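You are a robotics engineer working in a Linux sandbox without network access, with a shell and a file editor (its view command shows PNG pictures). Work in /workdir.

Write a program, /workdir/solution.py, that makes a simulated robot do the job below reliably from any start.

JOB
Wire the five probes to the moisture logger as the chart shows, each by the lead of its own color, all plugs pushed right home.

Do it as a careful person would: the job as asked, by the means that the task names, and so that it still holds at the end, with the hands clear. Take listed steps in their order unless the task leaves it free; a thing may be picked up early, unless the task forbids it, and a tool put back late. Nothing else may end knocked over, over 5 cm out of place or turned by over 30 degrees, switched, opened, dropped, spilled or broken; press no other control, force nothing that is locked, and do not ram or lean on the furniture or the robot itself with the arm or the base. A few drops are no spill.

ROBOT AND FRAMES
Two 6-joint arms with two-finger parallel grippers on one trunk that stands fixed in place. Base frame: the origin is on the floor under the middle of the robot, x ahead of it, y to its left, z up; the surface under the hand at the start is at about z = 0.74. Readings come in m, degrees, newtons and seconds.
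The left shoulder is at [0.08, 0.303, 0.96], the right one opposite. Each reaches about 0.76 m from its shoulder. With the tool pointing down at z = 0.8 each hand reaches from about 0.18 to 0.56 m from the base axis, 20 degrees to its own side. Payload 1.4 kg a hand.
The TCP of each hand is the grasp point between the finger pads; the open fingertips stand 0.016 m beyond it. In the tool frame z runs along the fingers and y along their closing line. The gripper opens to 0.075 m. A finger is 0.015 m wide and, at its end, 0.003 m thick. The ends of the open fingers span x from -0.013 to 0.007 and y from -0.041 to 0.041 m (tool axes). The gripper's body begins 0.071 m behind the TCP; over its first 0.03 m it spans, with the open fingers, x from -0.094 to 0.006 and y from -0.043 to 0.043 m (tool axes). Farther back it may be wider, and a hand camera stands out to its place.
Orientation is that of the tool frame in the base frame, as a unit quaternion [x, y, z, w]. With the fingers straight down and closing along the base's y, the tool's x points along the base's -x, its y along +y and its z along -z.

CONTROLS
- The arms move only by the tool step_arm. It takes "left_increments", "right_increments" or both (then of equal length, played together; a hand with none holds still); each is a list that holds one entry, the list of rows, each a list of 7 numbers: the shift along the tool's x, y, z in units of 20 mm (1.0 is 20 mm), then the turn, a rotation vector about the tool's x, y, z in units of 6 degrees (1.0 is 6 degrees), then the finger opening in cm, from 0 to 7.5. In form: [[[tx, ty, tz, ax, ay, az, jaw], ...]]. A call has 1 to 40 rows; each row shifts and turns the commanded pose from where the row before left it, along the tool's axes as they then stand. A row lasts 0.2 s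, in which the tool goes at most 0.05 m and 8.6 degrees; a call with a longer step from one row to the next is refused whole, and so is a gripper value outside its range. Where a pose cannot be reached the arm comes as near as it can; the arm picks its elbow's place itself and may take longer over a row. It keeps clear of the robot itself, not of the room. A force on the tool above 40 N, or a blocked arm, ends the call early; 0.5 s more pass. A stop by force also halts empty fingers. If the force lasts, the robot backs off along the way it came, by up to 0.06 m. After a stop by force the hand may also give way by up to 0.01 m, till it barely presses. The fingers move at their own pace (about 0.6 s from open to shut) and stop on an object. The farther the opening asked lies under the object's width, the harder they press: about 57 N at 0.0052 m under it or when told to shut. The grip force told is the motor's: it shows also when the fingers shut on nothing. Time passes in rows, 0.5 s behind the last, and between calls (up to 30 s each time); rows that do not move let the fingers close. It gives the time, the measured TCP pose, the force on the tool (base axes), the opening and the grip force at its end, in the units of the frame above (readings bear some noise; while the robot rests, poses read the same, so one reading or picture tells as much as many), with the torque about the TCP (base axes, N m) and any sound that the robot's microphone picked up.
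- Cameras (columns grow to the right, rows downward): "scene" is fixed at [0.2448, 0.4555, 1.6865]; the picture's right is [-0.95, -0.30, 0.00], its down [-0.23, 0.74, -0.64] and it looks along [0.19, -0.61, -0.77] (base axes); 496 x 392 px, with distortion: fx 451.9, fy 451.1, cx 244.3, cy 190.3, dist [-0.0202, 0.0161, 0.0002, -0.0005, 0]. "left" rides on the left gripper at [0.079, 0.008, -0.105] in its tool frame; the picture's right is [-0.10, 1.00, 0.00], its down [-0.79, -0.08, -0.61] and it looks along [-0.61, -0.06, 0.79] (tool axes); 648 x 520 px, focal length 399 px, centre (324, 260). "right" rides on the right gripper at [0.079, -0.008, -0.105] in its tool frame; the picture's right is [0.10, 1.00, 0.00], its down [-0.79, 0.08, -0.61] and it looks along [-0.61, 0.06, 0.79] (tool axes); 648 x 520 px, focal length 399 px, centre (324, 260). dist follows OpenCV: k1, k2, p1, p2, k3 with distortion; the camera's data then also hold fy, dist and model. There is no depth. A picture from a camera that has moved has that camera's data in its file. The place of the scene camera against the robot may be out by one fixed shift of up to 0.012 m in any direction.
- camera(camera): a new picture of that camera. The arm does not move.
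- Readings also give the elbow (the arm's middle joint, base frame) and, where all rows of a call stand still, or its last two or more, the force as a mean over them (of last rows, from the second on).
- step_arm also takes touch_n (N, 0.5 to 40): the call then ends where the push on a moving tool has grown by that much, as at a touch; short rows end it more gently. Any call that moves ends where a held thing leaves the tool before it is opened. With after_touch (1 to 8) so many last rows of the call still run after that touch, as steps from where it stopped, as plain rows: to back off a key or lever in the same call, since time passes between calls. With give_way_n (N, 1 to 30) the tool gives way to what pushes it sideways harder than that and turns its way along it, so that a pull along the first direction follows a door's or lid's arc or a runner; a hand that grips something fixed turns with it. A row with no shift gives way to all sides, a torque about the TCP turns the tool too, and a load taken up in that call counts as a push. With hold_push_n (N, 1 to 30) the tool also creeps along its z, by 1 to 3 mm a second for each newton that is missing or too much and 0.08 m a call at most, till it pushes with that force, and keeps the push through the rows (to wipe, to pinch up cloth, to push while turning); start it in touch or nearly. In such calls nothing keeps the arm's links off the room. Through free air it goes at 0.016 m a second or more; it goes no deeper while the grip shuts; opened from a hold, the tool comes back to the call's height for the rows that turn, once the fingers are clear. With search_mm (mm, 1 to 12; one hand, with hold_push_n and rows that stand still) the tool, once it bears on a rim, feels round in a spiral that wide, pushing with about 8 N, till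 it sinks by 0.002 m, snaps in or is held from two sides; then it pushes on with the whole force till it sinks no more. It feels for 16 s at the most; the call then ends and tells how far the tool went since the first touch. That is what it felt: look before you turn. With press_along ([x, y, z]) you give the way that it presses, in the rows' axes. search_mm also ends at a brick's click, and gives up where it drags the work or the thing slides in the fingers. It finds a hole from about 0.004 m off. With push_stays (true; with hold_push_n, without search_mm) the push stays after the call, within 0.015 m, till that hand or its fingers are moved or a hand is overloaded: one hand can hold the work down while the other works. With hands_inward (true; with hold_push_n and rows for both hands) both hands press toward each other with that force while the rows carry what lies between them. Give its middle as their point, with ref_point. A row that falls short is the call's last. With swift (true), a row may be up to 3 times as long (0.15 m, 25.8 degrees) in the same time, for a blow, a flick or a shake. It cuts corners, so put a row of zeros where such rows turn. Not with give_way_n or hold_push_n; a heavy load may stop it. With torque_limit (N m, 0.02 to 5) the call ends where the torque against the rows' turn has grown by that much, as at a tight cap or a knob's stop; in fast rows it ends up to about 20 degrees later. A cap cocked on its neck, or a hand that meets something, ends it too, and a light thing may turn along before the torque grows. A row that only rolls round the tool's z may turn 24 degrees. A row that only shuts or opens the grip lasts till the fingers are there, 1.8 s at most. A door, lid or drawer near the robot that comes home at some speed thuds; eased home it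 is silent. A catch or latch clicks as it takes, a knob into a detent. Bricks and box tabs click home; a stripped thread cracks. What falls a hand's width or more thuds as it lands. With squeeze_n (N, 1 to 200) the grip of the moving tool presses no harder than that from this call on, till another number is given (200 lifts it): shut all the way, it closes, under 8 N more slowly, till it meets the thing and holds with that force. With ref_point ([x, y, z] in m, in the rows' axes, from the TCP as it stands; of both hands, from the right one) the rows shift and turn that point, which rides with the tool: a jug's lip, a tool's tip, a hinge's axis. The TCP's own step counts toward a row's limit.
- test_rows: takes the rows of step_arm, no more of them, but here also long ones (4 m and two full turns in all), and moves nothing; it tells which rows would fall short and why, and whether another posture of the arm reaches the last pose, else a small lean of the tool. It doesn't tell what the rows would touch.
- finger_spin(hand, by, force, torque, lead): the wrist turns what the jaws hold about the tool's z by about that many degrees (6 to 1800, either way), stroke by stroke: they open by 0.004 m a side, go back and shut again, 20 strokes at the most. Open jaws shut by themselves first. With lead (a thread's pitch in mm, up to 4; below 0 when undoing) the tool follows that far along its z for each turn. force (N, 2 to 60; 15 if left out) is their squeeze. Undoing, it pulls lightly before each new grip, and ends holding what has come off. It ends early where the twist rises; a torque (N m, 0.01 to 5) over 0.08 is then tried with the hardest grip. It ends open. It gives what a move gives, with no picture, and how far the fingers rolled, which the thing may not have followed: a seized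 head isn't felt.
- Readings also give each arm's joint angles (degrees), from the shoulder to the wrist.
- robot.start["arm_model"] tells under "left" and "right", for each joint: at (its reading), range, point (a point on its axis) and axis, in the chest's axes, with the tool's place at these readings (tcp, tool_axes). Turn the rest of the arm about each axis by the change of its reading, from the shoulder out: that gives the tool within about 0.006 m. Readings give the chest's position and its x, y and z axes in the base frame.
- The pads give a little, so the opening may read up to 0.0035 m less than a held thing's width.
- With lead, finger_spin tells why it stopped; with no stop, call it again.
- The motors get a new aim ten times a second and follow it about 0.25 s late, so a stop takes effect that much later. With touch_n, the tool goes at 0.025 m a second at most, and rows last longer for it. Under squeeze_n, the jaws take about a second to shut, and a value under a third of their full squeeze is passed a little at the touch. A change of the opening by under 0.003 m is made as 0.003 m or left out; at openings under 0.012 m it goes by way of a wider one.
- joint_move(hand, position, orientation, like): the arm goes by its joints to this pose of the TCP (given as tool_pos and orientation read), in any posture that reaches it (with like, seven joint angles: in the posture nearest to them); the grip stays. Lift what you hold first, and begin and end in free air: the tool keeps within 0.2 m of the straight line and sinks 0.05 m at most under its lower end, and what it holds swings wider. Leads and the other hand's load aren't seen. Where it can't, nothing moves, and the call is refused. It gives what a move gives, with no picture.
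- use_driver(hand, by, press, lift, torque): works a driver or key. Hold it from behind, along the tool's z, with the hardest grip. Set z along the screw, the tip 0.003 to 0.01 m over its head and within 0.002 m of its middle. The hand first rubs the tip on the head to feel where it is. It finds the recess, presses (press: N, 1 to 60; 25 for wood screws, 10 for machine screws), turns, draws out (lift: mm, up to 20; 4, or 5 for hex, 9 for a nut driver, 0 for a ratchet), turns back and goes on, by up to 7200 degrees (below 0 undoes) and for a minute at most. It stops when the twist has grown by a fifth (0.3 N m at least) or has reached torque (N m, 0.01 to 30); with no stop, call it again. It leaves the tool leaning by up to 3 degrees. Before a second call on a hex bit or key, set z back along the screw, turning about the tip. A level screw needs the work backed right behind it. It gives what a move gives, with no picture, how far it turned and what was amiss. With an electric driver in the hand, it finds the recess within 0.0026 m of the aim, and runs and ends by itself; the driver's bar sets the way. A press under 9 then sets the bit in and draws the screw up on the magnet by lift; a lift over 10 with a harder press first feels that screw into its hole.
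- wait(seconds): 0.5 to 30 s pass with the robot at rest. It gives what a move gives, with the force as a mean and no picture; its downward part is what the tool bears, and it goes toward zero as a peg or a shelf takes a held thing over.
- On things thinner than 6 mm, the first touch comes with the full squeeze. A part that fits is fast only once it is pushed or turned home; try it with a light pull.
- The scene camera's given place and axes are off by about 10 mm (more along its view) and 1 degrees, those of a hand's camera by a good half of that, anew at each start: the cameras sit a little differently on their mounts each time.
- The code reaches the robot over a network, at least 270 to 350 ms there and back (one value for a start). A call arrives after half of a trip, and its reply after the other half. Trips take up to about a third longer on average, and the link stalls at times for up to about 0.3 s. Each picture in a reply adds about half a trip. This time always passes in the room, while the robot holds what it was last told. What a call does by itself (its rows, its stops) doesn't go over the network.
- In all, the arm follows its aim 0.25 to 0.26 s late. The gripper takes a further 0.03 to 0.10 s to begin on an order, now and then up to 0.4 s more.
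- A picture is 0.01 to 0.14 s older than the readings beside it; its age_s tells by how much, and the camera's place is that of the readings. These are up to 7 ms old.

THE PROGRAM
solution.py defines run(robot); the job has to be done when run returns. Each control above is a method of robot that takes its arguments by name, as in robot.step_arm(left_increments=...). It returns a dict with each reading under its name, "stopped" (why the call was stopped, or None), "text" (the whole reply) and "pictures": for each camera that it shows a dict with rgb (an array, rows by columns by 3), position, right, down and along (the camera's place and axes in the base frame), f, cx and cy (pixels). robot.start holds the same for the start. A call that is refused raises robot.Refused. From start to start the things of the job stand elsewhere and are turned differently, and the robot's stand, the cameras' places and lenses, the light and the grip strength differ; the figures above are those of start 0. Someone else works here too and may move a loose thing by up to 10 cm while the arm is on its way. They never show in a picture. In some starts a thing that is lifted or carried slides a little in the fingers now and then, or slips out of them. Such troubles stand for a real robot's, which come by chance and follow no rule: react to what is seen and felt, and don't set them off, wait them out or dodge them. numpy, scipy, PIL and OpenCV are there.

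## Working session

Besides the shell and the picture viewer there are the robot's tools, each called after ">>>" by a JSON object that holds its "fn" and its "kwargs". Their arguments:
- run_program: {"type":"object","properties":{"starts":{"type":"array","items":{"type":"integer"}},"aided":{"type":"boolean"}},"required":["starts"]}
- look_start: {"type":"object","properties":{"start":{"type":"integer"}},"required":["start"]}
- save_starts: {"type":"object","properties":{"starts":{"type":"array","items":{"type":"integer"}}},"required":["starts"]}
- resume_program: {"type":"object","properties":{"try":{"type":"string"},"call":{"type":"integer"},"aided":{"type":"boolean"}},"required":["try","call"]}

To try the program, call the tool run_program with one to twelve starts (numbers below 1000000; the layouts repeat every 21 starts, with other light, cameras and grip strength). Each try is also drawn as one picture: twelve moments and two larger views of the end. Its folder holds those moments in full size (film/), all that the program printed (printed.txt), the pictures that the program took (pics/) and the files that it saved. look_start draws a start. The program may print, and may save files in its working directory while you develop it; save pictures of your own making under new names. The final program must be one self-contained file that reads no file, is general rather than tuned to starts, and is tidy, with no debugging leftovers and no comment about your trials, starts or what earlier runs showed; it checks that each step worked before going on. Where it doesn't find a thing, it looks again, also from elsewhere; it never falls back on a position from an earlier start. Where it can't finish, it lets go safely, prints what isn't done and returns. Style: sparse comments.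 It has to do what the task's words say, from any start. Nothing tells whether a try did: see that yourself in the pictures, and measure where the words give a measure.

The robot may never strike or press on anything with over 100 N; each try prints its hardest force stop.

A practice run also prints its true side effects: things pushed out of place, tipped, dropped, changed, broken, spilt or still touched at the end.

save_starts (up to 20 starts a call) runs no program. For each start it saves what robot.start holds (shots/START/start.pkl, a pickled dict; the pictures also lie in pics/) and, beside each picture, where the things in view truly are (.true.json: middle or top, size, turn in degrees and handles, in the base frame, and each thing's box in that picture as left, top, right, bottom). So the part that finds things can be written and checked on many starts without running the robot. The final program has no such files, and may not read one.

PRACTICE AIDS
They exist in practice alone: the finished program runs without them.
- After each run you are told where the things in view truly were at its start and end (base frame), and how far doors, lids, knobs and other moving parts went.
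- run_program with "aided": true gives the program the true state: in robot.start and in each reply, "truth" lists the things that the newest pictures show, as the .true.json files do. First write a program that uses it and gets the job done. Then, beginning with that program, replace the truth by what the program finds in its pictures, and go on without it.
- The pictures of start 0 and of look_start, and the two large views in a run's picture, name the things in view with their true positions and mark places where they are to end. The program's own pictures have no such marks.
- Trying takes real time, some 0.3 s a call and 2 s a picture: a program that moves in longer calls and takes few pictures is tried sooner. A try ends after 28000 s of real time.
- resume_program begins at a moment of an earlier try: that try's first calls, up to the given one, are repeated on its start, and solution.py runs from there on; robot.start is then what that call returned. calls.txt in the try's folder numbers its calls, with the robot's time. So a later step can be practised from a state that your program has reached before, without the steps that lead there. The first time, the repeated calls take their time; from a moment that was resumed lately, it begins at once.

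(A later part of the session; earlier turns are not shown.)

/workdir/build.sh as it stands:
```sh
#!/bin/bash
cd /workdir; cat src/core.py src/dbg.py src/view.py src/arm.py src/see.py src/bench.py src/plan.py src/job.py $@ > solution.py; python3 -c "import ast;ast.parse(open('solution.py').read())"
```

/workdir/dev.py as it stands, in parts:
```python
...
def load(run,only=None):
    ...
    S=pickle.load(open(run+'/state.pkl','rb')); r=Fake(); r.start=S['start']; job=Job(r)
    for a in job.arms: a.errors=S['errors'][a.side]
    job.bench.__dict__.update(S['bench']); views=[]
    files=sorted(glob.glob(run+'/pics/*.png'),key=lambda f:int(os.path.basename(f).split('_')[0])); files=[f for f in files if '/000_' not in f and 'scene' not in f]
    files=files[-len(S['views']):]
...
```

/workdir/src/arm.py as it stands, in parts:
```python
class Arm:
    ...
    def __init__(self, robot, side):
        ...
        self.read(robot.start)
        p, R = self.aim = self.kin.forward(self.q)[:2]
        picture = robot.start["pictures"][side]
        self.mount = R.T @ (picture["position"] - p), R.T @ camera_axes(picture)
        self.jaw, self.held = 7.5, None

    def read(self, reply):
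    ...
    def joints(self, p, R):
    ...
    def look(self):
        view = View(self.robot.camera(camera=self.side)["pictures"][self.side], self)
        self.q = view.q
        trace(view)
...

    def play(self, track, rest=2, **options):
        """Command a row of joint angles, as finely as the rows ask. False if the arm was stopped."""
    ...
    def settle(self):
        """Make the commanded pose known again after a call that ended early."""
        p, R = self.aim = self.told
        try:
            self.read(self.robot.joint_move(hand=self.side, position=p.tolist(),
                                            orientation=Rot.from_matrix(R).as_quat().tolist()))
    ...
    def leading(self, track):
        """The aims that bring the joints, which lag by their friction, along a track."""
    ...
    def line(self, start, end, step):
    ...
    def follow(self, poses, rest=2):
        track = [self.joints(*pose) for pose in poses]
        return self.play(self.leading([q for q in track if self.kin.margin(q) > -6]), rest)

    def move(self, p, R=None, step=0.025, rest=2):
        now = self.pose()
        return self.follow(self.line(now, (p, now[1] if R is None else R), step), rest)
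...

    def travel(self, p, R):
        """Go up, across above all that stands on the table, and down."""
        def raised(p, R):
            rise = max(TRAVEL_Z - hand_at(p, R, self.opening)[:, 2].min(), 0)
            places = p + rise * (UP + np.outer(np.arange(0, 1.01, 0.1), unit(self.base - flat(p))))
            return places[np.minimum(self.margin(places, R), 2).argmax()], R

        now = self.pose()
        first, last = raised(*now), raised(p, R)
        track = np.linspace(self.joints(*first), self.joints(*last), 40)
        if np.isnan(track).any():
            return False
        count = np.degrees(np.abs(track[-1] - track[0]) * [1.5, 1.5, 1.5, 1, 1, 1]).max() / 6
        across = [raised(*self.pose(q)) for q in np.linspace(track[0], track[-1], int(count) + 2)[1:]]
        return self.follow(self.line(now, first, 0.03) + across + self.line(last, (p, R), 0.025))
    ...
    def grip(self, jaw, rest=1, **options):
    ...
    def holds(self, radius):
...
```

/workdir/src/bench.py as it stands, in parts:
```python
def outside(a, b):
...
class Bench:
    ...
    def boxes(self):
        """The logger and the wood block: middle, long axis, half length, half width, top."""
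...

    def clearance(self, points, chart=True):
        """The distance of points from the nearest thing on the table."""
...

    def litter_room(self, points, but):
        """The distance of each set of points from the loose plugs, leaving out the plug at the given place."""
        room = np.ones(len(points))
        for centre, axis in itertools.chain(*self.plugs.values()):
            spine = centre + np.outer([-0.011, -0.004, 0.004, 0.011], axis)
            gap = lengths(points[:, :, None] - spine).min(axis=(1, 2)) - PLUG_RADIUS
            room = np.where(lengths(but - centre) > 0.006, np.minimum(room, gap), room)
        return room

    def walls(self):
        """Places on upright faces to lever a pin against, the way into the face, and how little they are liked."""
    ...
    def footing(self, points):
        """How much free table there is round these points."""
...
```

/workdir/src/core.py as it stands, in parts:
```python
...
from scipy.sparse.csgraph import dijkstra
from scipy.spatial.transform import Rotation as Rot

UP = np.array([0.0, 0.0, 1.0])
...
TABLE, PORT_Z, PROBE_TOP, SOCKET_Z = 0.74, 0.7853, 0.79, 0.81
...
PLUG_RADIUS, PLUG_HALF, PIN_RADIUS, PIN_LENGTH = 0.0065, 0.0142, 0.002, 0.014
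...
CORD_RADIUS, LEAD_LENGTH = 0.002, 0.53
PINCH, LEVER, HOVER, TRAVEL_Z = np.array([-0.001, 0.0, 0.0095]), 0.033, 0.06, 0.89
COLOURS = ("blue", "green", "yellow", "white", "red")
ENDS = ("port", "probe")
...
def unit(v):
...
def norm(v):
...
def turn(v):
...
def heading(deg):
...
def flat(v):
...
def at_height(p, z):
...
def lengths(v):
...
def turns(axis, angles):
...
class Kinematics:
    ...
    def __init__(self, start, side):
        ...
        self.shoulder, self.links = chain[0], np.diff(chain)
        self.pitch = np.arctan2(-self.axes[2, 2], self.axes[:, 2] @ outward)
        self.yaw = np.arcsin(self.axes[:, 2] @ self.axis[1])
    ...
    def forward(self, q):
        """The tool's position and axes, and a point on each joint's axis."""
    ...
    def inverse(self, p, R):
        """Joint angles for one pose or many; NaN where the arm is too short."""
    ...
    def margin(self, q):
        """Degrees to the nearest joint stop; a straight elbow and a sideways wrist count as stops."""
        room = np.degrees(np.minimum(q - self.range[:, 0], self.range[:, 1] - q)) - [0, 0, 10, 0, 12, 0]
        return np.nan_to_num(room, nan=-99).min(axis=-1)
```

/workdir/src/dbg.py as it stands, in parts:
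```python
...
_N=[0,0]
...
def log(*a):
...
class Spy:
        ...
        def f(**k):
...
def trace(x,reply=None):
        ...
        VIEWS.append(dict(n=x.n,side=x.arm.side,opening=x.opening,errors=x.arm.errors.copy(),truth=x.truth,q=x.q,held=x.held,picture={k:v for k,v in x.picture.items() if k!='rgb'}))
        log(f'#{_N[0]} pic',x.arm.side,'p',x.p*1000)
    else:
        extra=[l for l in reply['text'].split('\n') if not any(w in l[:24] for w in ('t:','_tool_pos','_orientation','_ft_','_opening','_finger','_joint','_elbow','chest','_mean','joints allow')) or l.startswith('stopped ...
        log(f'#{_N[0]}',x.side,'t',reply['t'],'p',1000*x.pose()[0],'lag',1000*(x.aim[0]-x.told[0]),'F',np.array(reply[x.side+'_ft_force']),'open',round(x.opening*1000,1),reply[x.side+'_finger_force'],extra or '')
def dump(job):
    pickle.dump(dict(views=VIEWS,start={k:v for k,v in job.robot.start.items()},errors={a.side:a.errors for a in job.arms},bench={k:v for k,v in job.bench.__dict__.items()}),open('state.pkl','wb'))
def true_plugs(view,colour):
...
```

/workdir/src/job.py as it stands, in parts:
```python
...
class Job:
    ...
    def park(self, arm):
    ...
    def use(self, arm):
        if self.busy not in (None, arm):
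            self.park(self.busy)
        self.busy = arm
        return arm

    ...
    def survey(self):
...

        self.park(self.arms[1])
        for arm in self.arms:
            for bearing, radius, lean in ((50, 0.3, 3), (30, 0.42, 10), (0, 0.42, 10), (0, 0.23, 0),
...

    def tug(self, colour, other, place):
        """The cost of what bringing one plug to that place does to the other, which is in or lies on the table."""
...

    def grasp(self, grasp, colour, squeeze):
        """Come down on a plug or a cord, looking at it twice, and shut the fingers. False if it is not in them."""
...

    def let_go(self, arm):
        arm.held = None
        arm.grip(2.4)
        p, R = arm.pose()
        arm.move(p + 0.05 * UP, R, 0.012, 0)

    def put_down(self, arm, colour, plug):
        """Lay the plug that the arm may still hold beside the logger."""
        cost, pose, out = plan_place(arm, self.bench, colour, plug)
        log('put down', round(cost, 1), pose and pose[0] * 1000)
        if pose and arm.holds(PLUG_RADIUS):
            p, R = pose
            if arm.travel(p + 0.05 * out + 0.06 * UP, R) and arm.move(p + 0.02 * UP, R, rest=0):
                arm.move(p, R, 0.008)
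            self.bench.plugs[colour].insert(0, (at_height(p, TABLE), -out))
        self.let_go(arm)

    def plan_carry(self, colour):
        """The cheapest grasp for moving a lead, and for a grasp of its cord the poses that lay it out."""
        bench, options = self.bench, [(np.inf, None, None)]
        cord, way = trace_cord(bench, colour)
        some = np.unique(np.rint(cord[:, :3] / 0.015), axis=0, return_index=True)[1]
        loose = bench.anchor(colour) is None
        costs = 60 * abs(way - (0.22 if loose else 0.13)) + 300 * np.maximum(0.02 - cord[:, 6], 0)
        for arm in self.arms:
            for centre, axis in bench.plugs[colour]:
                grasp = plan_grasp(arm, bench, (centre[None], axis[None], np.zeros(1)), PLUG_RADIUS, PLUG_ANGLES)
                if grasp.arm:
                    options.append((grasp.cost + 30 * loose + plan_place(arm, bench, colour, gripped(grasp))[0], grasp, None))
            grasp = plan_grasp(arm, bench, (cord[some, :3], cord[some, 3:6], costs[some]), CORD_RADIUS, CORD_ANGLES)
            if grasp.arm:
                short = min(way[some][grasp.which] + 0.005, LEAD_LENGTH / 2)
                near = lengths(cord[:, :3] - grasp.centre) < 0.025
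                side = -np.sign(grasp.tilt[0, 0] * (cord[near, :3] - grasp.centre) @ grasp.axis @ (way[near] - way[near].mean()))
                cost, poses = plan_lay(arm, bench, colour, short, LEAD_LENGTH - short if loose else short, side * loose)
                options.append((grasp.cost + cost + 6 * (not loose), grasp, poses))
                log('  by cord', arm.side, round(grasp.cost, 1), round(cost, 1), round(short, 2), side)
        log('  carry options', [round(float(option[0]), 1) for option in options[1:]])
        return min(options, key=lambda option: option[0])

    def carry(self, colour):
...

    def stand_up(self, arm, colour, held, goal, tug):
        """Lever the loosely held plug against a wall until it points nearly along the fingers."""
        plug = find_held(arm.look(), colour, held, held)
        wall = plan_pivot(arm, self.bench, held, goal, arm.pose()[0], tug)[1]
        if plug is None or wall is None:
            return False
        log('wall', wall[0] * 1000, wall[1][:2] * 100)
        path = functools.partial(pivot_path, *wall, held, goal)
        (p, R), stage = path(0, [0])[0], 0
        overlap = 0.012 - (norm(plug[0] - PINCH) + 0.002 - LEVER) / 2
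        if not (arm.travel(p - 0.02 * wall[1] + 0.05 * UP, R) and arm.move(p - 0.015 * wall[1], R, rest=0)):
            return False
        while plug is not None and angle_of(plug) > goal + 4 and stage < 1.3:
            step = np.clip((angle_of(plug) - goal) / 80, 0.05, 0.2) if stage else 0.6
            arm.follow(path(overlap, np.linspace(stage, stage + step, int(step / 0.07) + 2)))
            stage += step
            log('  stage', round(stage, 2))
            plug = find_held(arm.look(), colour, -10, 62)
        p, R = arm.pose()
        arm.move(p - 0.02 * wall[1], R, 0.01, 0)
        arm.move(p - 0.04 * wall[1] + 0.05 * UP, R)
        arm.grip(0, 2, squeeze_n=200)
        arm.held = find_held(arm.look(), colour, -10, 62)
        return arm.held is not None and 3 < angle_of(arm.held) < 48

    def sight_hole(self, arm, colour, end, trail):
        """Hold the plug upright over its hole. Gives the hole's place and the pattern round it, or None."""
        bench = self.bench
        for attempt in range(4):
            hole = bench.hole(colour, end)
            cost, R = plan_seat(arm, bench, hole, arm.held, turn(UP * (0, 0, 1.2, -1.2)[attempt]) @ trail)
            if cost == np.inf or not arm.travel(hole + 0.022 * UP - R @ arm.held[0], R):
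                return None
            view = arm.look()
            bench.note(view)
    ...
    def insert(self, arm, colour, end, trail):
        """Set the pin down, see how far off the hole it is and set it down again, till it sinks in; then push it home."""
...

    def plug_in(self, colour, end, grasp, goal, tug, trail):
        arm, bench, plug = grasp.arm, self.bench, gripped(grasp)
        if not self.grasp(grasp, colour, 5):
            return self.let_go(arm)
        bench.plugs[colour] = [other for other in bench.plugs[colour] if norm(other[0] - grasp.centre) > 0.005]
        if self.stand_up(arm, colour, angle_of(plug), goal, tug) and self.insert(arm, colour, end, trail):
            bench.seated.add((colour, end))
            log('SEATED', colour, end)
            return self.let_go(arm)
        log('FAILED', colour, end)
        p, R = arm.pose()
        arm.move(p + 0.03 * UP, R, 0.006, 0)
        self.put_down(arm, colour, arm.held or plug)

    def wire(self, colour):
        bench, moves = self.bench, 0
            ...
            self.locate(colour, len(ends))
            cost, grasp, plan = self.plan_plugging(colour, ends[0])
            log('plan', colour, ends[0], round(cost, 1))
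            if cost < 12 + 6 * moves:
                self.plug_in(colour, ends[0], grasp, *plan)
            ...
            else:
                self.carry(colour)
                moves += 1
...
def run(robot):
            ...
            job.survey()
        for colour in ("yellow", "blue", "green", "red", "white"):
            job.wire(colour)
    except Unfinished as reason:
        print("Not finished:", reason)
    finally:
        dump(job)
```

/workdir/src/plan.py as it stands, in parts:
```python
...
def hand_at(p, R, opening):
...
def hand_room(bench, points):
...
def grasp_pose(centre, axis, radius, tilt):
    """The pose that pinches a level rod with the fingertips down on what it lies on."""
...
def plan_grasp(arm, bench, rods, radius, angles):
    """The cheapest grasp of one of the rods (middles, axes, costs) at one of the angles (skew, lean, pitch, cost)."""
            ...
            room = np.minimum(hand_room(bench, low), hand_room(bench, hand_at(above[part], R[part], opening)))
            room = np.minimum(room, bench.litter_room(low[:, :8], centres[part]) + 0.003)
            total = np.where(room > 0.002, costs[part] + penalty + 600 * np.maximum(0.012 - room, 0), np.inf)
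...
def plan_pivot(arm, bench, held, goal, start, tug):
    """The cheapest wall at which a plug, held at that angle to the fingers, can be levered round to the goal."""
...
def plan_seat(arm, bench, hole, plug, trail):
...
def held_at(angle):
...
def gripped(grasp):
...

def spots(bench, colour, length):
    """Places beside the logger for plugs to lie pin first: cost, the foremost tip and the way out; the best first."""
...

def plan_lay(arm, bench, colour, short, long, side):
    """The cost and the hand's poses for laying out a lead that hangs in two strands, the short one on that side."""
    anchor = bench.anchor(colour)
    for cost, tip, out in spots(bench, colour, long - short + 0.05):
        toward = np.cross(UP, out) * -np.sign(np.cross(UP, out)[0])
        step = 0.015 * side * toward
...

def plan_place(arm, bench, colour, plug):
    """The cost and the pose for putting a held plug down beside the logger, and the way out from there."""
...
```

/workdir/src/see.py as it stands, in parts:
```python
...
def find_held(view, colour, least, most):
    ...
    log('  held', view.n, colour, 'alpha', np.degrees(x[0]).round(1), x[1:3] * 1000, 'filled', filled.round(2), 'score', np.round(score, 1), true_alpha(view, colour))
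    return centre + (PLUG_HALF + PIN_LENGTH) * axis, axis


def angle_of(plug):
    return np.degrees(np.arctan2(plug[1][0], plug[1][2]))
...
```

```bash
cd /workdir && cp -r src old/src_018 && python3 - <<'E'
import re
def sub(f,a,b,n=1):
    s=open(f'src/{f}.py').read(); assert s.count(a)>=1,(f,a); open(f'src/{f}.py','w').write(s.replace(a,b) if n==0 else s.replace(a,b,n))
def between(f,a,b,new):
    s=open(f'src/{f}.py').read(); i=s.index(a); j=s.index(b,i) if b else len(s); open(f'src/{f}.py','w').write(s[:i]+new+s[j:])
open('ed.py','w').write('''def sub(f,a,b,n=1):
    s=open(f'/workdir/src/{f}.py').read(); assert s.count(a)>=1,(f,a); open(f'/workdir/src/{f}.py','w').write(s.replace(a,b) if n==0 else s.replace(a,b,n))
def between(f,a,b,new):
    s=open(f'/workdir/src/{f}.py').read(); i=s.index(a); j=s.index(b,i) if b else len(s); open(f'/workdir/src/{f}.py','w').write(s[:i]+new+s[j:])
''')
sub('core','''        self.pitch = np.arctan2(''','''        self.range[2] = self.at[2] - np.angle(self.links[1] / self.links[0]) + 0.16, self.range[2, 1] - 0.17
        self.range[4] += 0.2, -0.2
        self.pitch = np.arctan2(''')
sub('core','''        room = np.degrees(np.minimum(q - self.range[:, 0], self.range[:, 1] - q)) - [0, 0, 10, 0, 12, 0]''','''        room = np.degrees(np.minimum(q - self.range[:, 0], self.range[:, 1] - q))''')
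sub('arm','''        p, R = self.aim = self.kin.forward(self.q)[:2]
        picture = robot.start["pictures"][side]
        self.mount = R.T @ (picture["position"] - p), R.T @ camera_axes(picture)
        self.jaw, self.held = 7.5, None
''','''        self.aim = self.told
        self.jaw, self.mount, self.held, self.tether = 7.5, None, None, None
''')
sub('arm','''        view = View(self.robot.camera(camera=self.side)["pictures"][self.side], self)
''','''        picture = self.robot.camera(camera=self.side)["pictures"][self.side]
        if self.mount is None:
            p, R = self.told
            self.mount = R.T @ (picture["position"] - p), R.T @ camera_axes(picture)
        view = View(picture, self)
''')
sub('arm','self.kin.margin(q) > -6','self.kin.margin(q) > -3')
between('arm','    def travel(','        now = self.pose()','''    def travel(self, p, R):
        """Go up, across above all that stands on the table, and down; higher where a held lead would hang slack."""
        def raised(p, R):
            rise = max(TRAVEL_Z - hand_at(p, R, self.opening)[:, 2].min(), 0)
            lifts = [rise]
            if self.tether is not None:
                other, span = self.tether
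                taut = other[2] + np.sqrt(max(span ** 2 - norm(flat(p - other)) ** 2, 0))
                lifts = np.linspace(max(min(taut, 1.06) - p[2], rise), rise, 4)
            inward = unit(self.base - flat(p))
            places = np.array([p + lift * UP + k * rise * inward for k in np.arange(0, 1.01, 0.1) for lift in lifts])
            return places[np.minimum(self.margin(places, R), 2).argmax()], R

''')
sub('dbg',"""log(f'#{_N[0]} pic',x.arm.side,'p',x.p*1000)""","""log(f'#{_N[0]} pic',x.arm.side,'p',x.p*1000,'vs told',x.R.T@(x.arm.kin.forward(x.q)[0]-x.arm.told[0])*1000)""")
sub('dbg',"""'lag',1000*(x.aim[0]-x.told[0]),""","""'lag',np.degrees(x.kin.inverse(*x.aim)-x.q),""")
sub('dbg',"""'joints allow'))""","""'joints allow','stops so'))""")
sub('dbg',"errors={a.side:a.errors for a in job.arms},","errors={a.side:a.errors for a in job.arms},mounts={a.side:a.mount for a in job.arms},")
s=open('dev.py').read().replace("for a in job.arms: a.errors=S['errors'][a.side]","""for a in job.arms:
        a.errors=S['errors'][a.side]; p,R=a.told; pic=r.start['pictures'][a.side]
        a.mount=S['mounts'][a.side] if 'mounts' in S else (R.T@(pic['position']-p),R.T@camera_axes(pic))""")
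open('dev.py','w').write(s)

between('bench','    def litter_room(','    def walls(','''    def litter_room(self, points, but):
        """The level distance of each set of points from the loose plugs, leaving out the plug at the given place."""
        room = np.ones(len(points))
        for centre, axis in itertools.chain(*self.plugs.values()):
            offset = points - centre
            gap = outside(abs(offset @ axis) - 0.018, abs(offset @ np.cross(UP, axis)) - PLUG_RADIUS).min(axis=1)
            room = np.where(lengths(but - centre) > 0.006, np.minimum(room, gap), room)
        return room

''')
sub('plan',"bench.litter_room(low[:, :8], centres[part]) + 0.003)","bench.litter_room(low[:, :8], centres[part]) + 0.002)")
sub('see','''    return centre + (PLUG_HALF + PIN_LENGTH) * axis, axis


def angle_of''','''    return (centre + (PLUG_HALF + PIN_LENGTH) * axis, axis) if score > 6.5 or least > 55 else held_at(90)


def angle_of''')
between('plan','def spots(','def plan_lay(','''def spots(bench, colour, length, skews, litter=()):
    """Places beside the logger for plugs to lie pin first: the costs, the foremost tips and the ways out."""
    middle, along = bench.boxes()[0][:2]
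    port, probe = (bench.hole(colour, end) for end in ENDS)
    cords = np.vstack([cord[:, :3] for c, cord in bench.cords.items() if c != colour] + [UP])
    plugs = [plug for c in COLOURS if c != colour for plug in bench.plugs[c]] + list(litter)
    plugs = np.vstack([centre + np.outer([-0.02, 0, 0.02], axis) for centre, axis in plugs] + [UP])
    sign, gap, shift, skew = np.array(list(itertools.product(
        (-1, 1), (0.05, 0.08, 0.12, 0.17, 0.23), np.linspace(-0.06, 0.06, 9), skews))).T[..., None]
    outs = sign * (turns(UP, np.radians(skew[:, 0])) @ along)
    tips = middle + sign * (0.12 + gap) * along + shift * np.cross(UP, along) + TABLE * UP
    beds = tips[:, None] + np.linspace(0.015, length, 5)[:, None] * outs[:, None]
    tails = beds[:, -1:] + np.array([[0.04], [0.08], [0.12]]) * outs[:, None]
    costs = abs(skew[:, 0]) / 30 + 30 * lengths(flat(tips - port)) + 15 * lengths(flat(tips - probe))
    for weight, room, wanted in ((300, bench.footing(beds), 0.06), (50, bench.footing(tails), 0.03),
                                 (200, KDTree(cords).query(beds)[0], 0.035), (400, KDTree(plugs).query(beds)[0], 0.05)):
        costs += weight * np.maximum(wanted - room.min(axis=1), 0)
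    return costs, tips, outs


''')
sub('core','from scipy.spatial.transform','from scipy.spatial import KDTree\nfrom scipy.spatial.transform')
sub('plan','''    for cost, tip, out in spots(bench, colour, long - short + 0.05):
''','''    for cost, tip, out in sorted(zip(*spots(bench, colour, long - short + 0.05, (-20, 0, 20))), key=lambda spot: spot[0]):
''')
between('plan','def plan_place(',None,'''def pick_costs(arm, tips, outs):
    """How awkward it is for an arm to pick up plugs that lie like this with the camera on the pin's side."""
    tilts = Rot.from_euler("ZY", [(skew, 10) for skew in (0, 20, -20)], degrees=True).as_matrix()
    margins = [arm.margin(*grasp_pose(tips + LEVER * outs + PLUG_RADIUS * UP, -outs, PLUG_RADIUS, tilt)) for tilt in tilts]
    return np.clip(0.6 * (20 - np.max(margins, axis=0)), 0, 20)


def plan_place(arm, bench, colour, plug, others, seats):
    """The cost and the pose for putting a held plug down beside the logger, and how it will lie there.

    seats tells for each arm how awkward the plug's hole is.
    """
    costs, tips, outs = spots(bench, colour, 0.05, range(-75, 76, 25), others)
    costs += np.min([min(cost, 30) + pick_costs(picker, tips, outs) for picker, cost in seats.items()], axis=0)
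    best = np.inf, None, None
    for cost, tip, out in sorted(zip(costs, tips, outs), key=lambda spot: spot[0]):
        if cost > best[0]:
            break
        cost += bench.tug(colour, others, tip + 0.05 * out)
        if cost < best[0]:
            p, R = hanging_pose(arm, tip + LEVER * out + 0.02 * UP, -out * np.sign(plug[1][0]))
            ends = np.array([plug[0], plug[0] - 0.014 * plug[1], plug[0] - 0.045 * plug[1], [0, 0, 0.016]]) @ R[2]
            p[2] = TABLE - np.min(ends - [0, 0.005, 0.005, 0.001])
            cost += 30 * (1 + R[2, 2])
            if (cost < best[0] and arm.margin(np.array([p, p + 0.1 * UP + 0.03 * out]), R).min() > 2
                    and hand_room(bench, hand_at(p, R, 0.024)) > 0.004):
                best = cost, (p, R), (tip + 0.028 * out + PLUG_RADIUS * UP, -out)
    return best
''')
sub('bench','''    def clearance(self''','''    def tug(self, colour, others, place):
        """The cost of what bringing one plug to that place does to the other, which is in or lies on the table."""
        anchor = self.anchor(colour)
        if anchor is not None or not others:
            span = 0 if anchor is None else norm(flat(place - anchor))
            return 200 * max(span - 0.3, 0) if span < 0.38 else np.inf
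        centre, axis = others[0]
        way = flat(place - centre)
        facing = unit(way) @ axis
        pull = norm(way) - 0.29 + 0.03 * facing
        if pull <= 0:
            return 0
        path = centre + np.outer(np.linspace(0, pull, 6), unit(way))
        room = self.footing(path) - 0.02 - np.linspace(0, 0.25 * pull, 6)
        return (100 + 30 * facing) * pull + 400 * max(-room.min(), 0)

    def tether(self, colour):
        """The other end of a lead that is being carried, and how far from it the hand is to keep."""
        if self.anchor(colour) is not None:
            return self.anchor(colour), 0.3
        return next(((centre, 0.26) for centre, _ in self.plugs[colour]), None)

    def clearance(self''')
between('job','    def tug(self','    def grasp(self','''    def seats(self, colour, end, trail):
        """For each arm: the cost of plugging into that hole, and the best angle between the plug and the fingers."""
        hole = self.bench.hole(colour, end)
        return {arm: min((plan_seat(arm, self.bench, hole, held_at(angle), trail)[0] + (angle - 22) / 3, angle)
                         for angle in (22, 28, 34, 40)) for arm in self.arms}

    def plan_plugging(self, colour, end, plugs):
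        """The best way to pick up one of these plugs and to stand it up for its hole."""
        bench, best = self.bench, (np.inf, None, None)
        hole = bench.hole(colour, end)
        if bench.anchor(colour) is None and len(plugs) < 2:
            return best
        for k, (centre, axis) in enumerate(plugs):
            tug = functools.partial(bench.tug, colour, plugs[:k] + plugs[k + 1:])
            trail = unit(flat(plugs[k - 1][0] - hole)) if end == "port" else heading(0)
            for arm, (seat, goal) in self.seats(colour, end, trail).items():
                grasp = plan_grasp(arm, bench, (centre[None], axis[None], np.zeros(1)), PLUG_RADIUS, PIN_FIRST_ANGLES)
                cost = seat + grasp.cost + tug(hole) * (end == "port")
                if cost < best[0]:
                    pivot = plan_pivot(arm, bench, angle_of(gripped(grasp)), goal, centre, tug)[0]
                    log('    option', arm.side, centre * 1000, 'seat', round(seat, 1), goal, 'grasp', round(grasp.cost, 1), 'tug', round(tug(hole), 1), 'pivot', round(pivot, 1))
                    if cost + pivot < best[0]:
                        best = cost + pivot, grasp, (goal, tug, trail)
        return best

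''')
between('job','    def let_go(','    def stand_up(','''    def let_go(self, arm):
        arm.held = arm.tether = None
        arm.grip(2.4)
        p, R = arm.pose()
        arm.move(p + 0.05 * UP, R, 0.012, 0)

    def pick_up(self, grasp, colour, squeeze):
        """Take a plug off the table. False if that fails."""
        if not self.grasp(grasp, colour, squeeze):
            self.let_go(grasp.arm)
            return False
        self.bench.plugs[colour] = [plug for plug in self.bench.plugs[colour] if norm(plug[0] - grasp.centre) > 0.005]
        grasp.arm.tether = self.bench.tether(colour)
        return True

    def plan_put_down(self, arm, colour, end, plug, others):
        seats = {picker: cost for picker, (cost, _) in self.seats(colour, end, heading(0)).items()}
        return plan_place(arm, self.bench, colour, plug, others, seats)

    def put_down(self, arm, colour, end, plug):
        """Lay the plug that the arm may still hold beside the logger."""
        cost, pose, laid = self.plan_put_down(arm, colour, end, plug, self.bench.plugs[colour])
        log('put down', round(cost, 1), laid and (laid[0] * 1000, laid[1][:2] * 100))
        if pose and arm.holds(PLUG_RADIUS):
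            p, R = pose
            if arm.travel(p - 0.03 * laid[1] + 0.06 * UP, R) and arm.move(p + 0.02 * UP, R, rest=0):
                arm.move(p, R, 0.008)
            self.bench.plugs[colour].insert(0, laid)
        self.let_go(arm)

    def plan_carry(self, colour, end):
        """The cheapest grasp for moving a lead, and for a grasp of its cord the poses that lay it out."""
        bench, options = self.bench, [(np.inf, None, None)]
        plugs, loose = bench.plugs[colour], bench.anchor(colour) is None
        cord, way = trace_cord(bench, colour)
        some = np.unique(np.rint(cord[:, :3] / 0.015), axis=0, return_index=True)[1]
        costs = 60 * abs(way - (0.22 if loose else 0.13)) + 300 * np.maximum(0.02 - cord[:, 6], 0)
        for arm in self.arms:
            for k, (centre, axis) in enumerate(plugs):
                others = plugs[:k] + plugs[k + 1:]
                grasp = plan_grasp(arm, bench, (centre[None], axis[None], np.zeros(1)), PLUG_RADIUS, PLUG_ANGLES)
                cost, pose, laid = self.plan_put_down(arm, colour, end, gripped(grasp), others) if grasp.arm else options[0]
                if pose:
                    after = min(self.plan_plugging(colour, end, [laid] + others)[0], 25)
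                    idle = 100 * max(0.1 - norm(laid[0] - centre) - 0.1 * norm(laid[1] - axis), 0)
                    options.append((grasp.cost + cost + after + idle, grasp, None))
                    log('  by plug', arm.side, centre * 1000, 'to', laid[0] * 1000, *np.round([grasp.cost, cost, after, idle], 1))
            grasp = plan_grasp(arm, bench, (cord[some, :3], cord[some, 3:6], costs[some]), CORD_RADIUS, CORD_ANGLES)
            if grasp.arm:
                short = min(way[some][grasp.which] + 0.005, LEAD_LENGTH / 2)
                near = lengths(cord[:, :3] - grasp.centre) < 0.025
                side = -np.sign(grasp.tilt[0, 0] * (cord[near, :3] - grasp.centre) @ grasp.axis @ (way[near] - way[near].mean()))
                cost, poses = plan_lay(arm, bench, colour, short, LEAD_LENGTH - short if loose else short, side * loose)
                options.append((grasp.cost + cost + 45, grasp, poses))
                log('  by cord', arm.side, round(grasp.cost, 1), round(cost, 1), round(short, 2), side)
        return min(options, key=lambda option: option[0])

    def carry(self, colour, end):
        """Bring a loose plug of a lead, or the whole of it, to where it is easy to pick up."""
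        cost, grasp, poses = self.plan_carry(colour, end)
        if cost == np.inf:
            return
        if poses is None:
            if self.pick_up(grasp, colour, 20):
                self.put_down(grasp.arm, colour, end, gripped(grasp))
            return
        if self.grasp(grasp, colour, 20):
            self.lay_out(grasp.arm, poses)
            self.bench.plugs[colour] = [(at_height(poses[1][0], TABLE), heading(0))]
            self.bench.cords[colour] = self.bench.cords[colour][:0]
        self.let_go(grasp.arm)

    def lay_out(self, arm, poses):
        """Lift the held cord till its plugs hang clear, and lay it out."""
        p, R = arm.pose()
        outward, side = unit(flat(p) - arm.base), turn(np.cross(-UP, R[:, 2])).T @ R[:, 0]
        lifts = [hanging_pose(arm, at_height(p, poses[0][0][2]) - back * outward, side) for back in np.arange(0, 0.3, 0.02)]
        lifted = max(lifts, key=lambda pose: min(arm.margin(*pose), 3))
        if (arm.follow(arm.line((p, R), lifted, 0.02))
                and arm.play(arm.leading(np.linspace(arm.q, arm.joints(*poses[0]), 25)), 6)):
            arm.follow([pose for a, b in zip(poses, poses[1:]) for pose in arm.line(a, b, 0.015)])

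''')
between('job','    def stand_up(','    def sight_hole(','''    def stand_up(self, arm, colour, held, goal, tug):
        """Lever the loosely held plug against a wall until it points nearly along the fingers."""
        plug = find_held(arm.look(), colour, held, held)
        for stroke in range(3):
            wall = plan_pivot(arm, self.bench, held, goal, arm.pose()[0], tug)[1]
            if plug is None or wall is None:
                return False
            point, inward = wall
            log('wall', point * 1000, inward[:2] * 100)
            path = functools.partial(pivot_path, point - 0.003 * stroke * UP, inward, held, goal)
            (p, R), stage = path(0, [0])[0], 0
            overlap = 0.013 + 0.005 * stroke - (norm(plug[0] - PINCH) + 0.002 - LEVER) / 2
            go = arm.move if stroke and norm(arm.pose()[0] - p) < 0.1 else arm.travel
            if not (go(p - 0.02 * inward + 0.05 * UP, R) and arm.move(p - 0.015 * inward, R, rest=0)):
                return False
            while plug is not None and angle_of(plug) > goal + 4 and stage < (1.3 if angle_of(plug) < 80 else 0.7):
                step = np.clip((angle_of(plug) - goal) / 80, 0.05, 0.2) if stage else 0.6
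                arm.follow(path(overlap, np.linspace(stage, stage + step, int(step / 0.07) + 2)))
                stage += step
                log('  stage', round(stage, 2))
                plug = find_held(arm.look(), colour, -10, 62)
            p, R = arm.pose()
            arm.move(p - 0.02 * inward, R, 0.01, 0)
            arm.move(p - 0.04 * inward + 0.05 * UP, R)
            if plug is None or angle_of(plug) < goal + 15:
                break
            held = held if angle_of(plug) > 80 else max(angle_of(plug), 60)
        arm.grip(0, 2, squeeze_n=200)
        arm.held = find_held(arm.look(), colour, -10, 62)
        return arm.held is not None and 3 < angle_of(arm.held) < 50

''')
between('job','    def plug_in(','    def wire(','''    def plug_in(self, colour, end, grasp, goal, tug, trail):
        arm, bench, plug = grasp.arm, self.bench, gripped(grasp)
        if not self.pick_up(grasp, colour, 5):
            return
        if self.stand_up(arm, colour, angle_of(plug), goal, tug) and self.insert(arm, colour, end, trail):
            bench.seated.add((colour, end))
            log('SEATED', colour, end)
            self.let_go(arm)
            return
        log('FAILED', colour, end)
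        p, R = arm.pose()
        arm.move(p + 0.03 * UP, R, 0.006, 0)
        self.put_down(arm, colour, end, arm.held or plug)

''')
sub('job','self.plan_plugging(colour, ends[0])','self.plan_plugging(colour, ends[0], bench.plugs[colour])')
sub('job','self.carry(colour)','self.carry(colour, ends[0])')
sub('job','if cost < 12 + 6 * moves:','if cost < 14 + 5 * moves:')
sub('job','''            self.park(self.busy)
''','''            self.park(self.busy)
            arm.settle()
''')
sub('job','''            if cost == np.inf or not arm.travel(hole + 0.022 * UP - R @ arm.held[0], R):
                return None
''','''            if cost == np.inf or not arm.travel(hole + 0.022 * UP - R @ arm.held[0], R):
                return None
''')
sub('job','''        for colour in ("yellow", "blue", "green", "red", "white"):
            job.wire(colour)
''','''        for colour in ("yellow", "blue", "green", "red", "white"):
            try:
                job.wire(colour)
            except Unfinished as reason:
                print("Not finished:", reason)
        job.park(job.busy)
''')
sub('job','''        self.park(self.arms[1])
''','''        self.use(self.arms[1])
''')
E
./build.sh; cat > t14.py <<'E'
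from dev import *
run=sys.argv[1]
job,V=load(run); b=job.bench
ck=sorted(glob.glob(f'runs/{run}/ck*.pkl'),key=lambda f:int(f.split('ck')[-1][:-4]))[0]
b.__dict__.update(pickle.load(open(ck,'rb'))['bench'])
for c in ('yellow','blue','green','red','white'):
    t=time.time(); print('==',c,[str(p[0]*1000)+str(p[1][:2]*100) for p in b.plugs[c]])
    print('plug',job.plan_plugging(c,'port',b.plugs[c])[0]); r=job.plan_carry(c,'port'); print('carry',r[0],r[2] is None,round(time.time()-t,1),'s')
E
python3 t14.py 018_start3 | grep -v '    option' | cut -c1-150
```

```text
== yellow ['[477.9 220.7 746.5][-15.2  98.8]', '[429.2 214.6 746.5][-7.1 99.7]']
plug 27.776849114060205
  by plug left [477.9 220.7 746.5] to [391.2 -20.3 746.5] 0.0 10.4 15.0 0.0
  by plug left [429.2 214.6 746.5] to [391.2 -20.3 746.5] 0.0 10.4 14.8 0.0
  by cord left 14.1 32.2 0.07 -1.0
  by plug right [477.9 220.7 746.5] to [379.4 -23.3 746.5] 11.1 11.4 15.1 0.0
  by plug right [429.2 214.6 746.5] to [379.4 -23.3 746.5] 5.6 11.4 14.8 0.0
  by cord right 22.5 32.5 0.07 -1.0
carry 25.191311915397016 True 1.8 s
== blue ['[ 385.9 -472.9  746.5][53.4 84.5]', '[ 346.5 -446.3  746.5][53.7 84.3]']
plug 10.841689085288793
  by plug right [ 385.9 -472.9  746.5] to [ 404.2 -416.   746.5] 0.0 17.5 6.9 0.0
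  by plug right [ 346.5 -446.3  746.5] to [ 370.5 -396.4  746.5] 0.0 19.2 3.5 0.0
  by cord right 4.5 10.3 0.15 1.0
carry 22.697845408520635 True 0.9 s
== green ['[ 631.6 -197.3  746.5][-42.8  90.4]', '[ 589.3 -218.9  746.5][-43.2  90.2]']
plug 4.929438650960509
  by plug right [ 631.6 -197.3  746.5] to [394.4 -22.8 746.5] 1.8 17.6 1.4 0.0
  by plug right [ 589.3 -218.9  746.5] to [388.1 -23.  746.5] 1.8 14.6 2.1 0.0
  by cord right 3.4 12.2 0.21 1.0
carry 18.5431001553473 True 0.9 s
== red ['[ 649.8 -421.7  746.5][36.9 92.9]', '[ 693.6 -439.7  746.5][37.5 92.7]']
plug 13.191379505762022
  by plug right [ 649.8 -421.7  746.5] to [ 395.3 -406.3  746.5] 1.8 13.6 6.5 0.0
  by plug right [ 693.6 -439.7  746.5] to [ 395.3 -406.3  746.5] 6.7 13.6 1.2 0.0
  by cord right 2.7 14.4 0.23 1.0
carry 21.47310656781076 True 0.7 s
== white ['[661.5 133.3 746.5][-56.6  82.5]', '[624.7 101.2 746.5][-67.6  73.7]']
plug inf
  by plug left [661.5 133.3 746.5] to [358.1 -24.  746.5] 4.7 15.4 25.0 0.0
  by plug left [624.7 101.2 746.5] to [388.1 -23.  746.5] 2.0 17.6 25.0 0.0
  by cord left 10.7 22.5 0.11 1.0
  by cord right 8.6 11.3 0.24 1.0
carry 44.63179548361874 True 0.7 s
```

>>> {"fn": "run_program", "kwargs": {"starts": [0,3,15,16], "aided": true}}

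```text
start 0: the program ran to its end; ended at 2106 s after 1112 calls; force stops 0; side effects: none; picture: runs/019_start0/film.png
truly, at the start (base frame, m): blue probe lead middle [0.395, -0.561, 0.743]; blue probe plug middle [0.35, -0.442, 0.746], turned 19.0 degrees; blue probe plug middle [0.397, -0.433, 0.746], turned 34.0 degrees; green probe lead middle [0.666, -0.275, 0.743]; green probe plug middle [0.614, -0.166, 0.746], turned -161.0 degrees; green probe plug middle [0.657, -0.144, 0.746], turned -159.0 degrees; yellow probe lead middle [0.361, -0.073, 0.743]; yellow probe plug middle [0.328, 0.04, 0.746], turned 141.0 degrees; yellow probe plug middle [0.376, 0.043, 0.746], turned 10.0 degrees; white probe lead middle [0.593, 0.059, 0.743]; white probe plug middle [0.502, 0.153, 0.746], turned -171.0 degrees; white probe plug middle [0.547, 0.167, 0.746], turned -171.0 degrees; red probe lead middle [0.689, -0.582, 0.743]; red probe plug middle [0.669, -0.456, 0.746], turned 37.0 degrees; red probe plug middle [0.718, -0.458, 0.746], turned 168.0 degrees; moisture logger middle [0.379, -0.265, 0.762], turned -89.0 degrees
truly, at the end (base frame, m): blue probe lead middle [0.456, -0.272, 0.826]; blue probe plug middle [0.382, -0.175, 0.797], turned -52.0 degrees; green probe lead middle [0.532, -0.198, 0.798]; green probe plug middle [0.383, -0.22, 0.797], turned 59.0 degrees; green probe plug middle [0.706, -0.105, 0.747], turned 123.0 degrees; yellow probe lead middle [0.466, -0.388, 0.821]; yellow probe plug middle [0.384, -0.265, 0.797], turned -20.0 degrees; yellow probe plug middle [0.496, -0.423, 0.822], turned -24.0 degrees; white probe lead middle [0.341, -0.214, 0.822]; white probe plug middle [0.452, -0.174, 0.757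], turned 161.0 degrees; white probe plug middle [0.385, -0.31, 0.797], turned 69.0 degrees; red probe lead middle [0.408, -0.457, 0.767]; red probe plug middle [0.385, -0.355, 0.797], turned -9.0 degrees; red probe plug middle [0.402, -0.422, 0.746], turned -110.0 degrees; air probe stand middle [0.486, -0.569, 0.775], turned -109.0 degrees; door slab core middle [0.496, -0.423, 0.775], turned -95.0 degrees
Not finished: the blue lead is not plugged in
Not finished: the green lead is not plugged in
Not finished: the red lead is not plugged in
Not finished: the white lead is not plugged in

start 3: the program ran to its end; ended at 1782 s after 882 calls; force stops 0; side effects: none; picture: runs/019_start3/film.png
truly, at the start (base frame, m): blue probe lead middle [0.292, -0.562, 0.737]; blue probe plug middle [0.341, -0.443, 0.746], turned -35.0 degrees; blue probe plug middle [0.38, -0.471, 0.746], turned -35.0 degrees; green probe lead middle [0.662, -0.324, 0.743]; green probe plug middle [0.585, -0.222, 0.746], turned -171.0 degrees; green probe plug middle [0.628, -0.2, 0.746], turned -162.0 degrees; yellow probe lead middle [0.415, 0.11, 0.743]; yellow probe plug middle [0.435, 0.215, 0.746], turned 148.0 degrees; yellow probe plug middle [0.483, 0.219, 0.746], turned 9.0 degrees; white probe lead middle [0.697, -0.001, 0.743]; white probe plug middle [0.625, 0.1, 0.746], turned -156.0 degrees; white probe plug middle [0.666, 0.126, 0.746], turned -154.0 degrees; red probe lead middle [0.618, -0.549, 0.743]; red probe plug middle [0.645, -0.425, 0.746], turned 14.0 degrees; red probe plug middle [0.689, -0.444, 0.746], turned 146.0 degrees; moisture logger middle [0.378, -0.22, 0.762], turned -89.0 degrees
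truly, at the end (base frame, m): blue probe lead middle [0.487, -0.121, 0.806]; blue probe plug middle [0.501, -0.06, 0.822], turned 2.0 degrees; blue probe plug middle [0.382, -0.129, 0.797], turned -37.0 degrees; green probe lead middle [0.449, -0.016, 0.822]; green probe plug middle [0.506, 0.097, 0.822], turned 127.0 degrees; green probe plug middle [0.383, -0.174, 0.797], turned -19.0 degrees; yellow probe lead middle [0.505, -0.268, 0.818]; yellow probe plug middle [0.504, -0.372, 0.822], turned 51.0 degrees; yellow probe plug middle [0.384, -0.219, 0.797], turned 50.0 degrees; white probe lead middle [0.698, -0.001, 0.743]; white probe plug middle [0.625, 0.1, 0.747], turned 146.0 degrees; white probe plug middle [0.676, 0.129, 0.746], turned 150.0 degrees; red probe lead middle [0.505, -0.395, 0.78]; red probe plug middle [0.387, -0.309, 0.797], turned -15.0 degrees; red probe plug middle [0.693, -0.459, 0.746], turned 72.0 degrees; long walnut block middle [0.352, 0.645, 0.749], turned -91.0 degrees
Not finished: the red lead is not plugged in
Not finished: the white lead is not plugged in

start 15: the program ran to its end; ended at 2192 s after 971 calls; force stops 11, the hardest at 40 N; side effects: none; picture: runs/019_start15/film.png
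truly, at the start (base frame, m): blue probe lead middle [0.289, -0.043, 0.736]; blue probe plug middle [0.328, 0.078, 0.746], turned -30.0 degrees; blue probe plug middle [0.369, 0.054, 0.746], turned -31.0 degrees; green probe lead middle [0.636, 0.259, 0.743]; green probe plug middle [0.598, 0.381, 0.746], turned 169.0 degrees; green probe plug middle [0.646, 0.386, 0.746], turned 178.0 degrees; yellow probe lead middle [0.322, 0.586, 0.743]; yellow probe plug middle [0.328, 0.713, 0.746], turned -2.0 degrees; yellow probe plug middle [0.374, 0.702, 0.746], turned -3.0 degrees; white probe lead middle [0.651, 0.529, 0.743]; white probe plug middle [0.588, 0.641, 0.746], turned 178.0 degrees; white probe plug middle [0.634, 0.656, 0.746], turned -172.0 degrees; red probe lead middle [0.637, -0.037, 0.743]; red probe plug middle [0.601, 0.085, 0.746], turned 44.0 degrees; red probe plug middle [0.649, 0.09, 0.746], turned 175.0 degrees; air probe stand middle [0.52, -0.005, 0.775], turned -97.0 degrees
truly, at the end (base frame, m): blue probe lead middle [0.472, 0.457, 0.806]; blue probe plug middle [0.509, 0.441, 0.822], turned 80.0 degrees; blue probe plug middle [0.386, 0.386, 0.798], turned -28.0 degrees; green probe lead middle [0.464, 0.495, 0.823]; green probe plug middle [0.388, 0.341, 0.797], turned 14.0 degrees; green probe plug middle [0.499, 0.607, 0.822], turned -64.0 degrees; yellow probe lead middle [0.478, 0.217, 0.809]; yellow probe plug middle [0.39, 0.296, 0.797], turned 39.0 degrees; yellow probe plug middle [0.497, 0.153, 0.822], turned -122.0 degrees; white probe lead middle [0.558, 0.511, 0.768]; white probe plug middle [0.568, 0.652, 0.747], turned 11.0 degrees; white probe plug middle [0.432, 0.57, 0.777], turned 78.0 degrees; red probe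 lead middle [0.512, 0.2, 0.848]; red probe plug middle [0.394, 0.206, 0.797], turned -7.0 degrees; red probe plug middle [0.512, 0.293, 0.822], turned -64.0 degrees; oak test block middle [0.499, 0.607, 0.775], turned -83.0 degrees
Not finished: the white lead is not plugged in

start 16: the program crashed; ended at 773 s after 382 calls; force stops 0; side effects: ml blue lead b is still touched; ml blue lead is still touched; picture: runs/019_start16/film.png
truly, at the start (base frame, m): blue probe lead middle [0.397, -0.576, 0.743]; blue probe plug middle [0.357, -0.466, 0.746], turned 32.0 degrees; blue probe plug middle [0.4, -0.444, 0.746], turned 36.0 degrees; green probe lead middle [0.61, -0.34, 0.743]; green probe plug middle [0.587, -0.214, 0.746], turned 152.0 degrees; green probe plug middle [0.635, -0.215, 0.746], turned 169.0 degrees; yellow probe lead middle [0.383, -0.029, 0.743]; yellow probe plug middle [0.32, 0.058, 0.746], turned 17.0 degrees; yellow probe plug middle [0.367, 0.051, 0.747], turned -143.0 degrees; white probe lead middle [0.579, 0.152, 0.743]; white probe plug middle [0.488, 0.246, 0.746], turned -179.0 degrees; white probe plug middle [0.535, 0.255, 0.746], turned 178.0 degrees; red probe lead middle [0.613, -0.514, 0.743]; red probe plug middle [0.614, -0.387, 0.747], turned -120.0 degrees; red probe plug middle [0.661, -0.396, 0.746], turned 154.0 degrees; moisture logger middle [0.379, -0.223, 0.762], turned -94.0 degrees
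truly, at the end (base frame, m): blue probe lead middle [0.481, -0.092, 0.841]; blue probe plug middle [0.39, -0.133, 0.797], turned -55.0 degrees; blue probe plug middle [0.513, -0.097, 0.836], turned 18.0 degrees; green probe lead middle [0.61, -0.34, 0.743]; green probe plug middle [0.587, -0.214, 0.746], turned 152.0 degrees; green probe plug middle [0.635, -0.215, 0.746], turned 169.0 degrees; yellow probe lead middle [0.482, -0.254, 0.841]; yellow probe plug middle [0.514, -0.382, 0.822], turned -40.0 degrees; yellow probe plug middle [0.384, -0.223, 0.797], turned 59.0 degrees; white probe lead middle [0.579, 0.153, 0.743]; white probe plug middle [0.488, 0.246, 0.747], turned -177.0 degrees; red probe lead middle [0.613, -0.514, 0.743]; red probe plug middle [0.614, -0.387, 0.747], turned -120.0 degrees; red probe plug middle [0.661, -0.396, 0.746], turned 154.0 degrees; window slab core middle [0.519, -0.094, 0.775], turned -95.0 degrees; middle slab core middle [0.509, -0.243, 0.775], turned -94.0 degrees
 r = _umath_linalg.det(a, signature=signature)
Traceback (most recent call last):
  File "solution.py", line 1684, in run
    job.wire(colour)
    ~~~~~~~~^^^^^^^^
  File "solution.py", line 1669, in wire
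    self.plug_in(colour, ends[0], grasp, *plan)
    ~~~~~~~~~~~~^^^^^^^^^^^^^^^^^^^^^^^^^^^^^^^
  File "solution.py", line 1648, in plug_in
    if self.stand_up(arm, colour, angle_of(plug), goal, tug) and self.insert(arm, colour, end, trail):
                                                                 ~~~~~~~~~~~^^^^^^^^^^^^^^^^^^^^^^^^^
  File "solution.py", line 1618, in insert
    return self.push_home(arm, hole, away)
           ~~~~~~~~~~~~~~^^^^^^^^^^^^^^^^^
  File "solution.py", line 1636, in push_home
    arm.press(-force * UP, 2, arm.joints(pivot + tilt @ (p - pivot), tilt @ R) if a or b else None)
    ~~~~~~~~~^^^^^^^^^^^^^^^^^^^^^^^^^^^^^^^^^^^^^^^^^^^^^^^^^^^^^^^^^^^^^^^^^^^^^^^^^^^^^^^^^^^^^^
  File "solution.py", line 516, in press
    return self.play(np.linspace(self.kin.inverse(*self.aim), aim, rows + 1)[1:], 1)
           ~~~~~~~~~^^^^^^^^^^^^^^^^^^^^^^^^^^^^^^^^^^^^^^^^^^^^^^^^^^^^^^^^^^^^^^^^
  File "solution.py", line 402, in play
    need = max(max(norm(b[0] - a[0]) / 0.036, np.degrees(norm(turn_of(a[1].T @ b[1]))) / 7)
  File "solution.py", line 402, in <genexpr>
    need = max(max(norm(b[0] - a[0]) / 0.036, np.degrees(norm(turn_of(a[1].T @ b[1]))) / 7)
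                                                              ~~~~~~~^^^^^^^^^^^^^^^
  File "solution.py", line 47, in turn_of
    return Rot.from_matrix(R).as_rotvec()
           ~~~~~~~~~~~~~~~^^^
  File "scipy/spatial/transform/_rotation.pyx", line 1159, in scipy.spatial.transform._rotation.Rotation.from_matrix
numpy.linalg.LinAlgError: SVD did not converge
```

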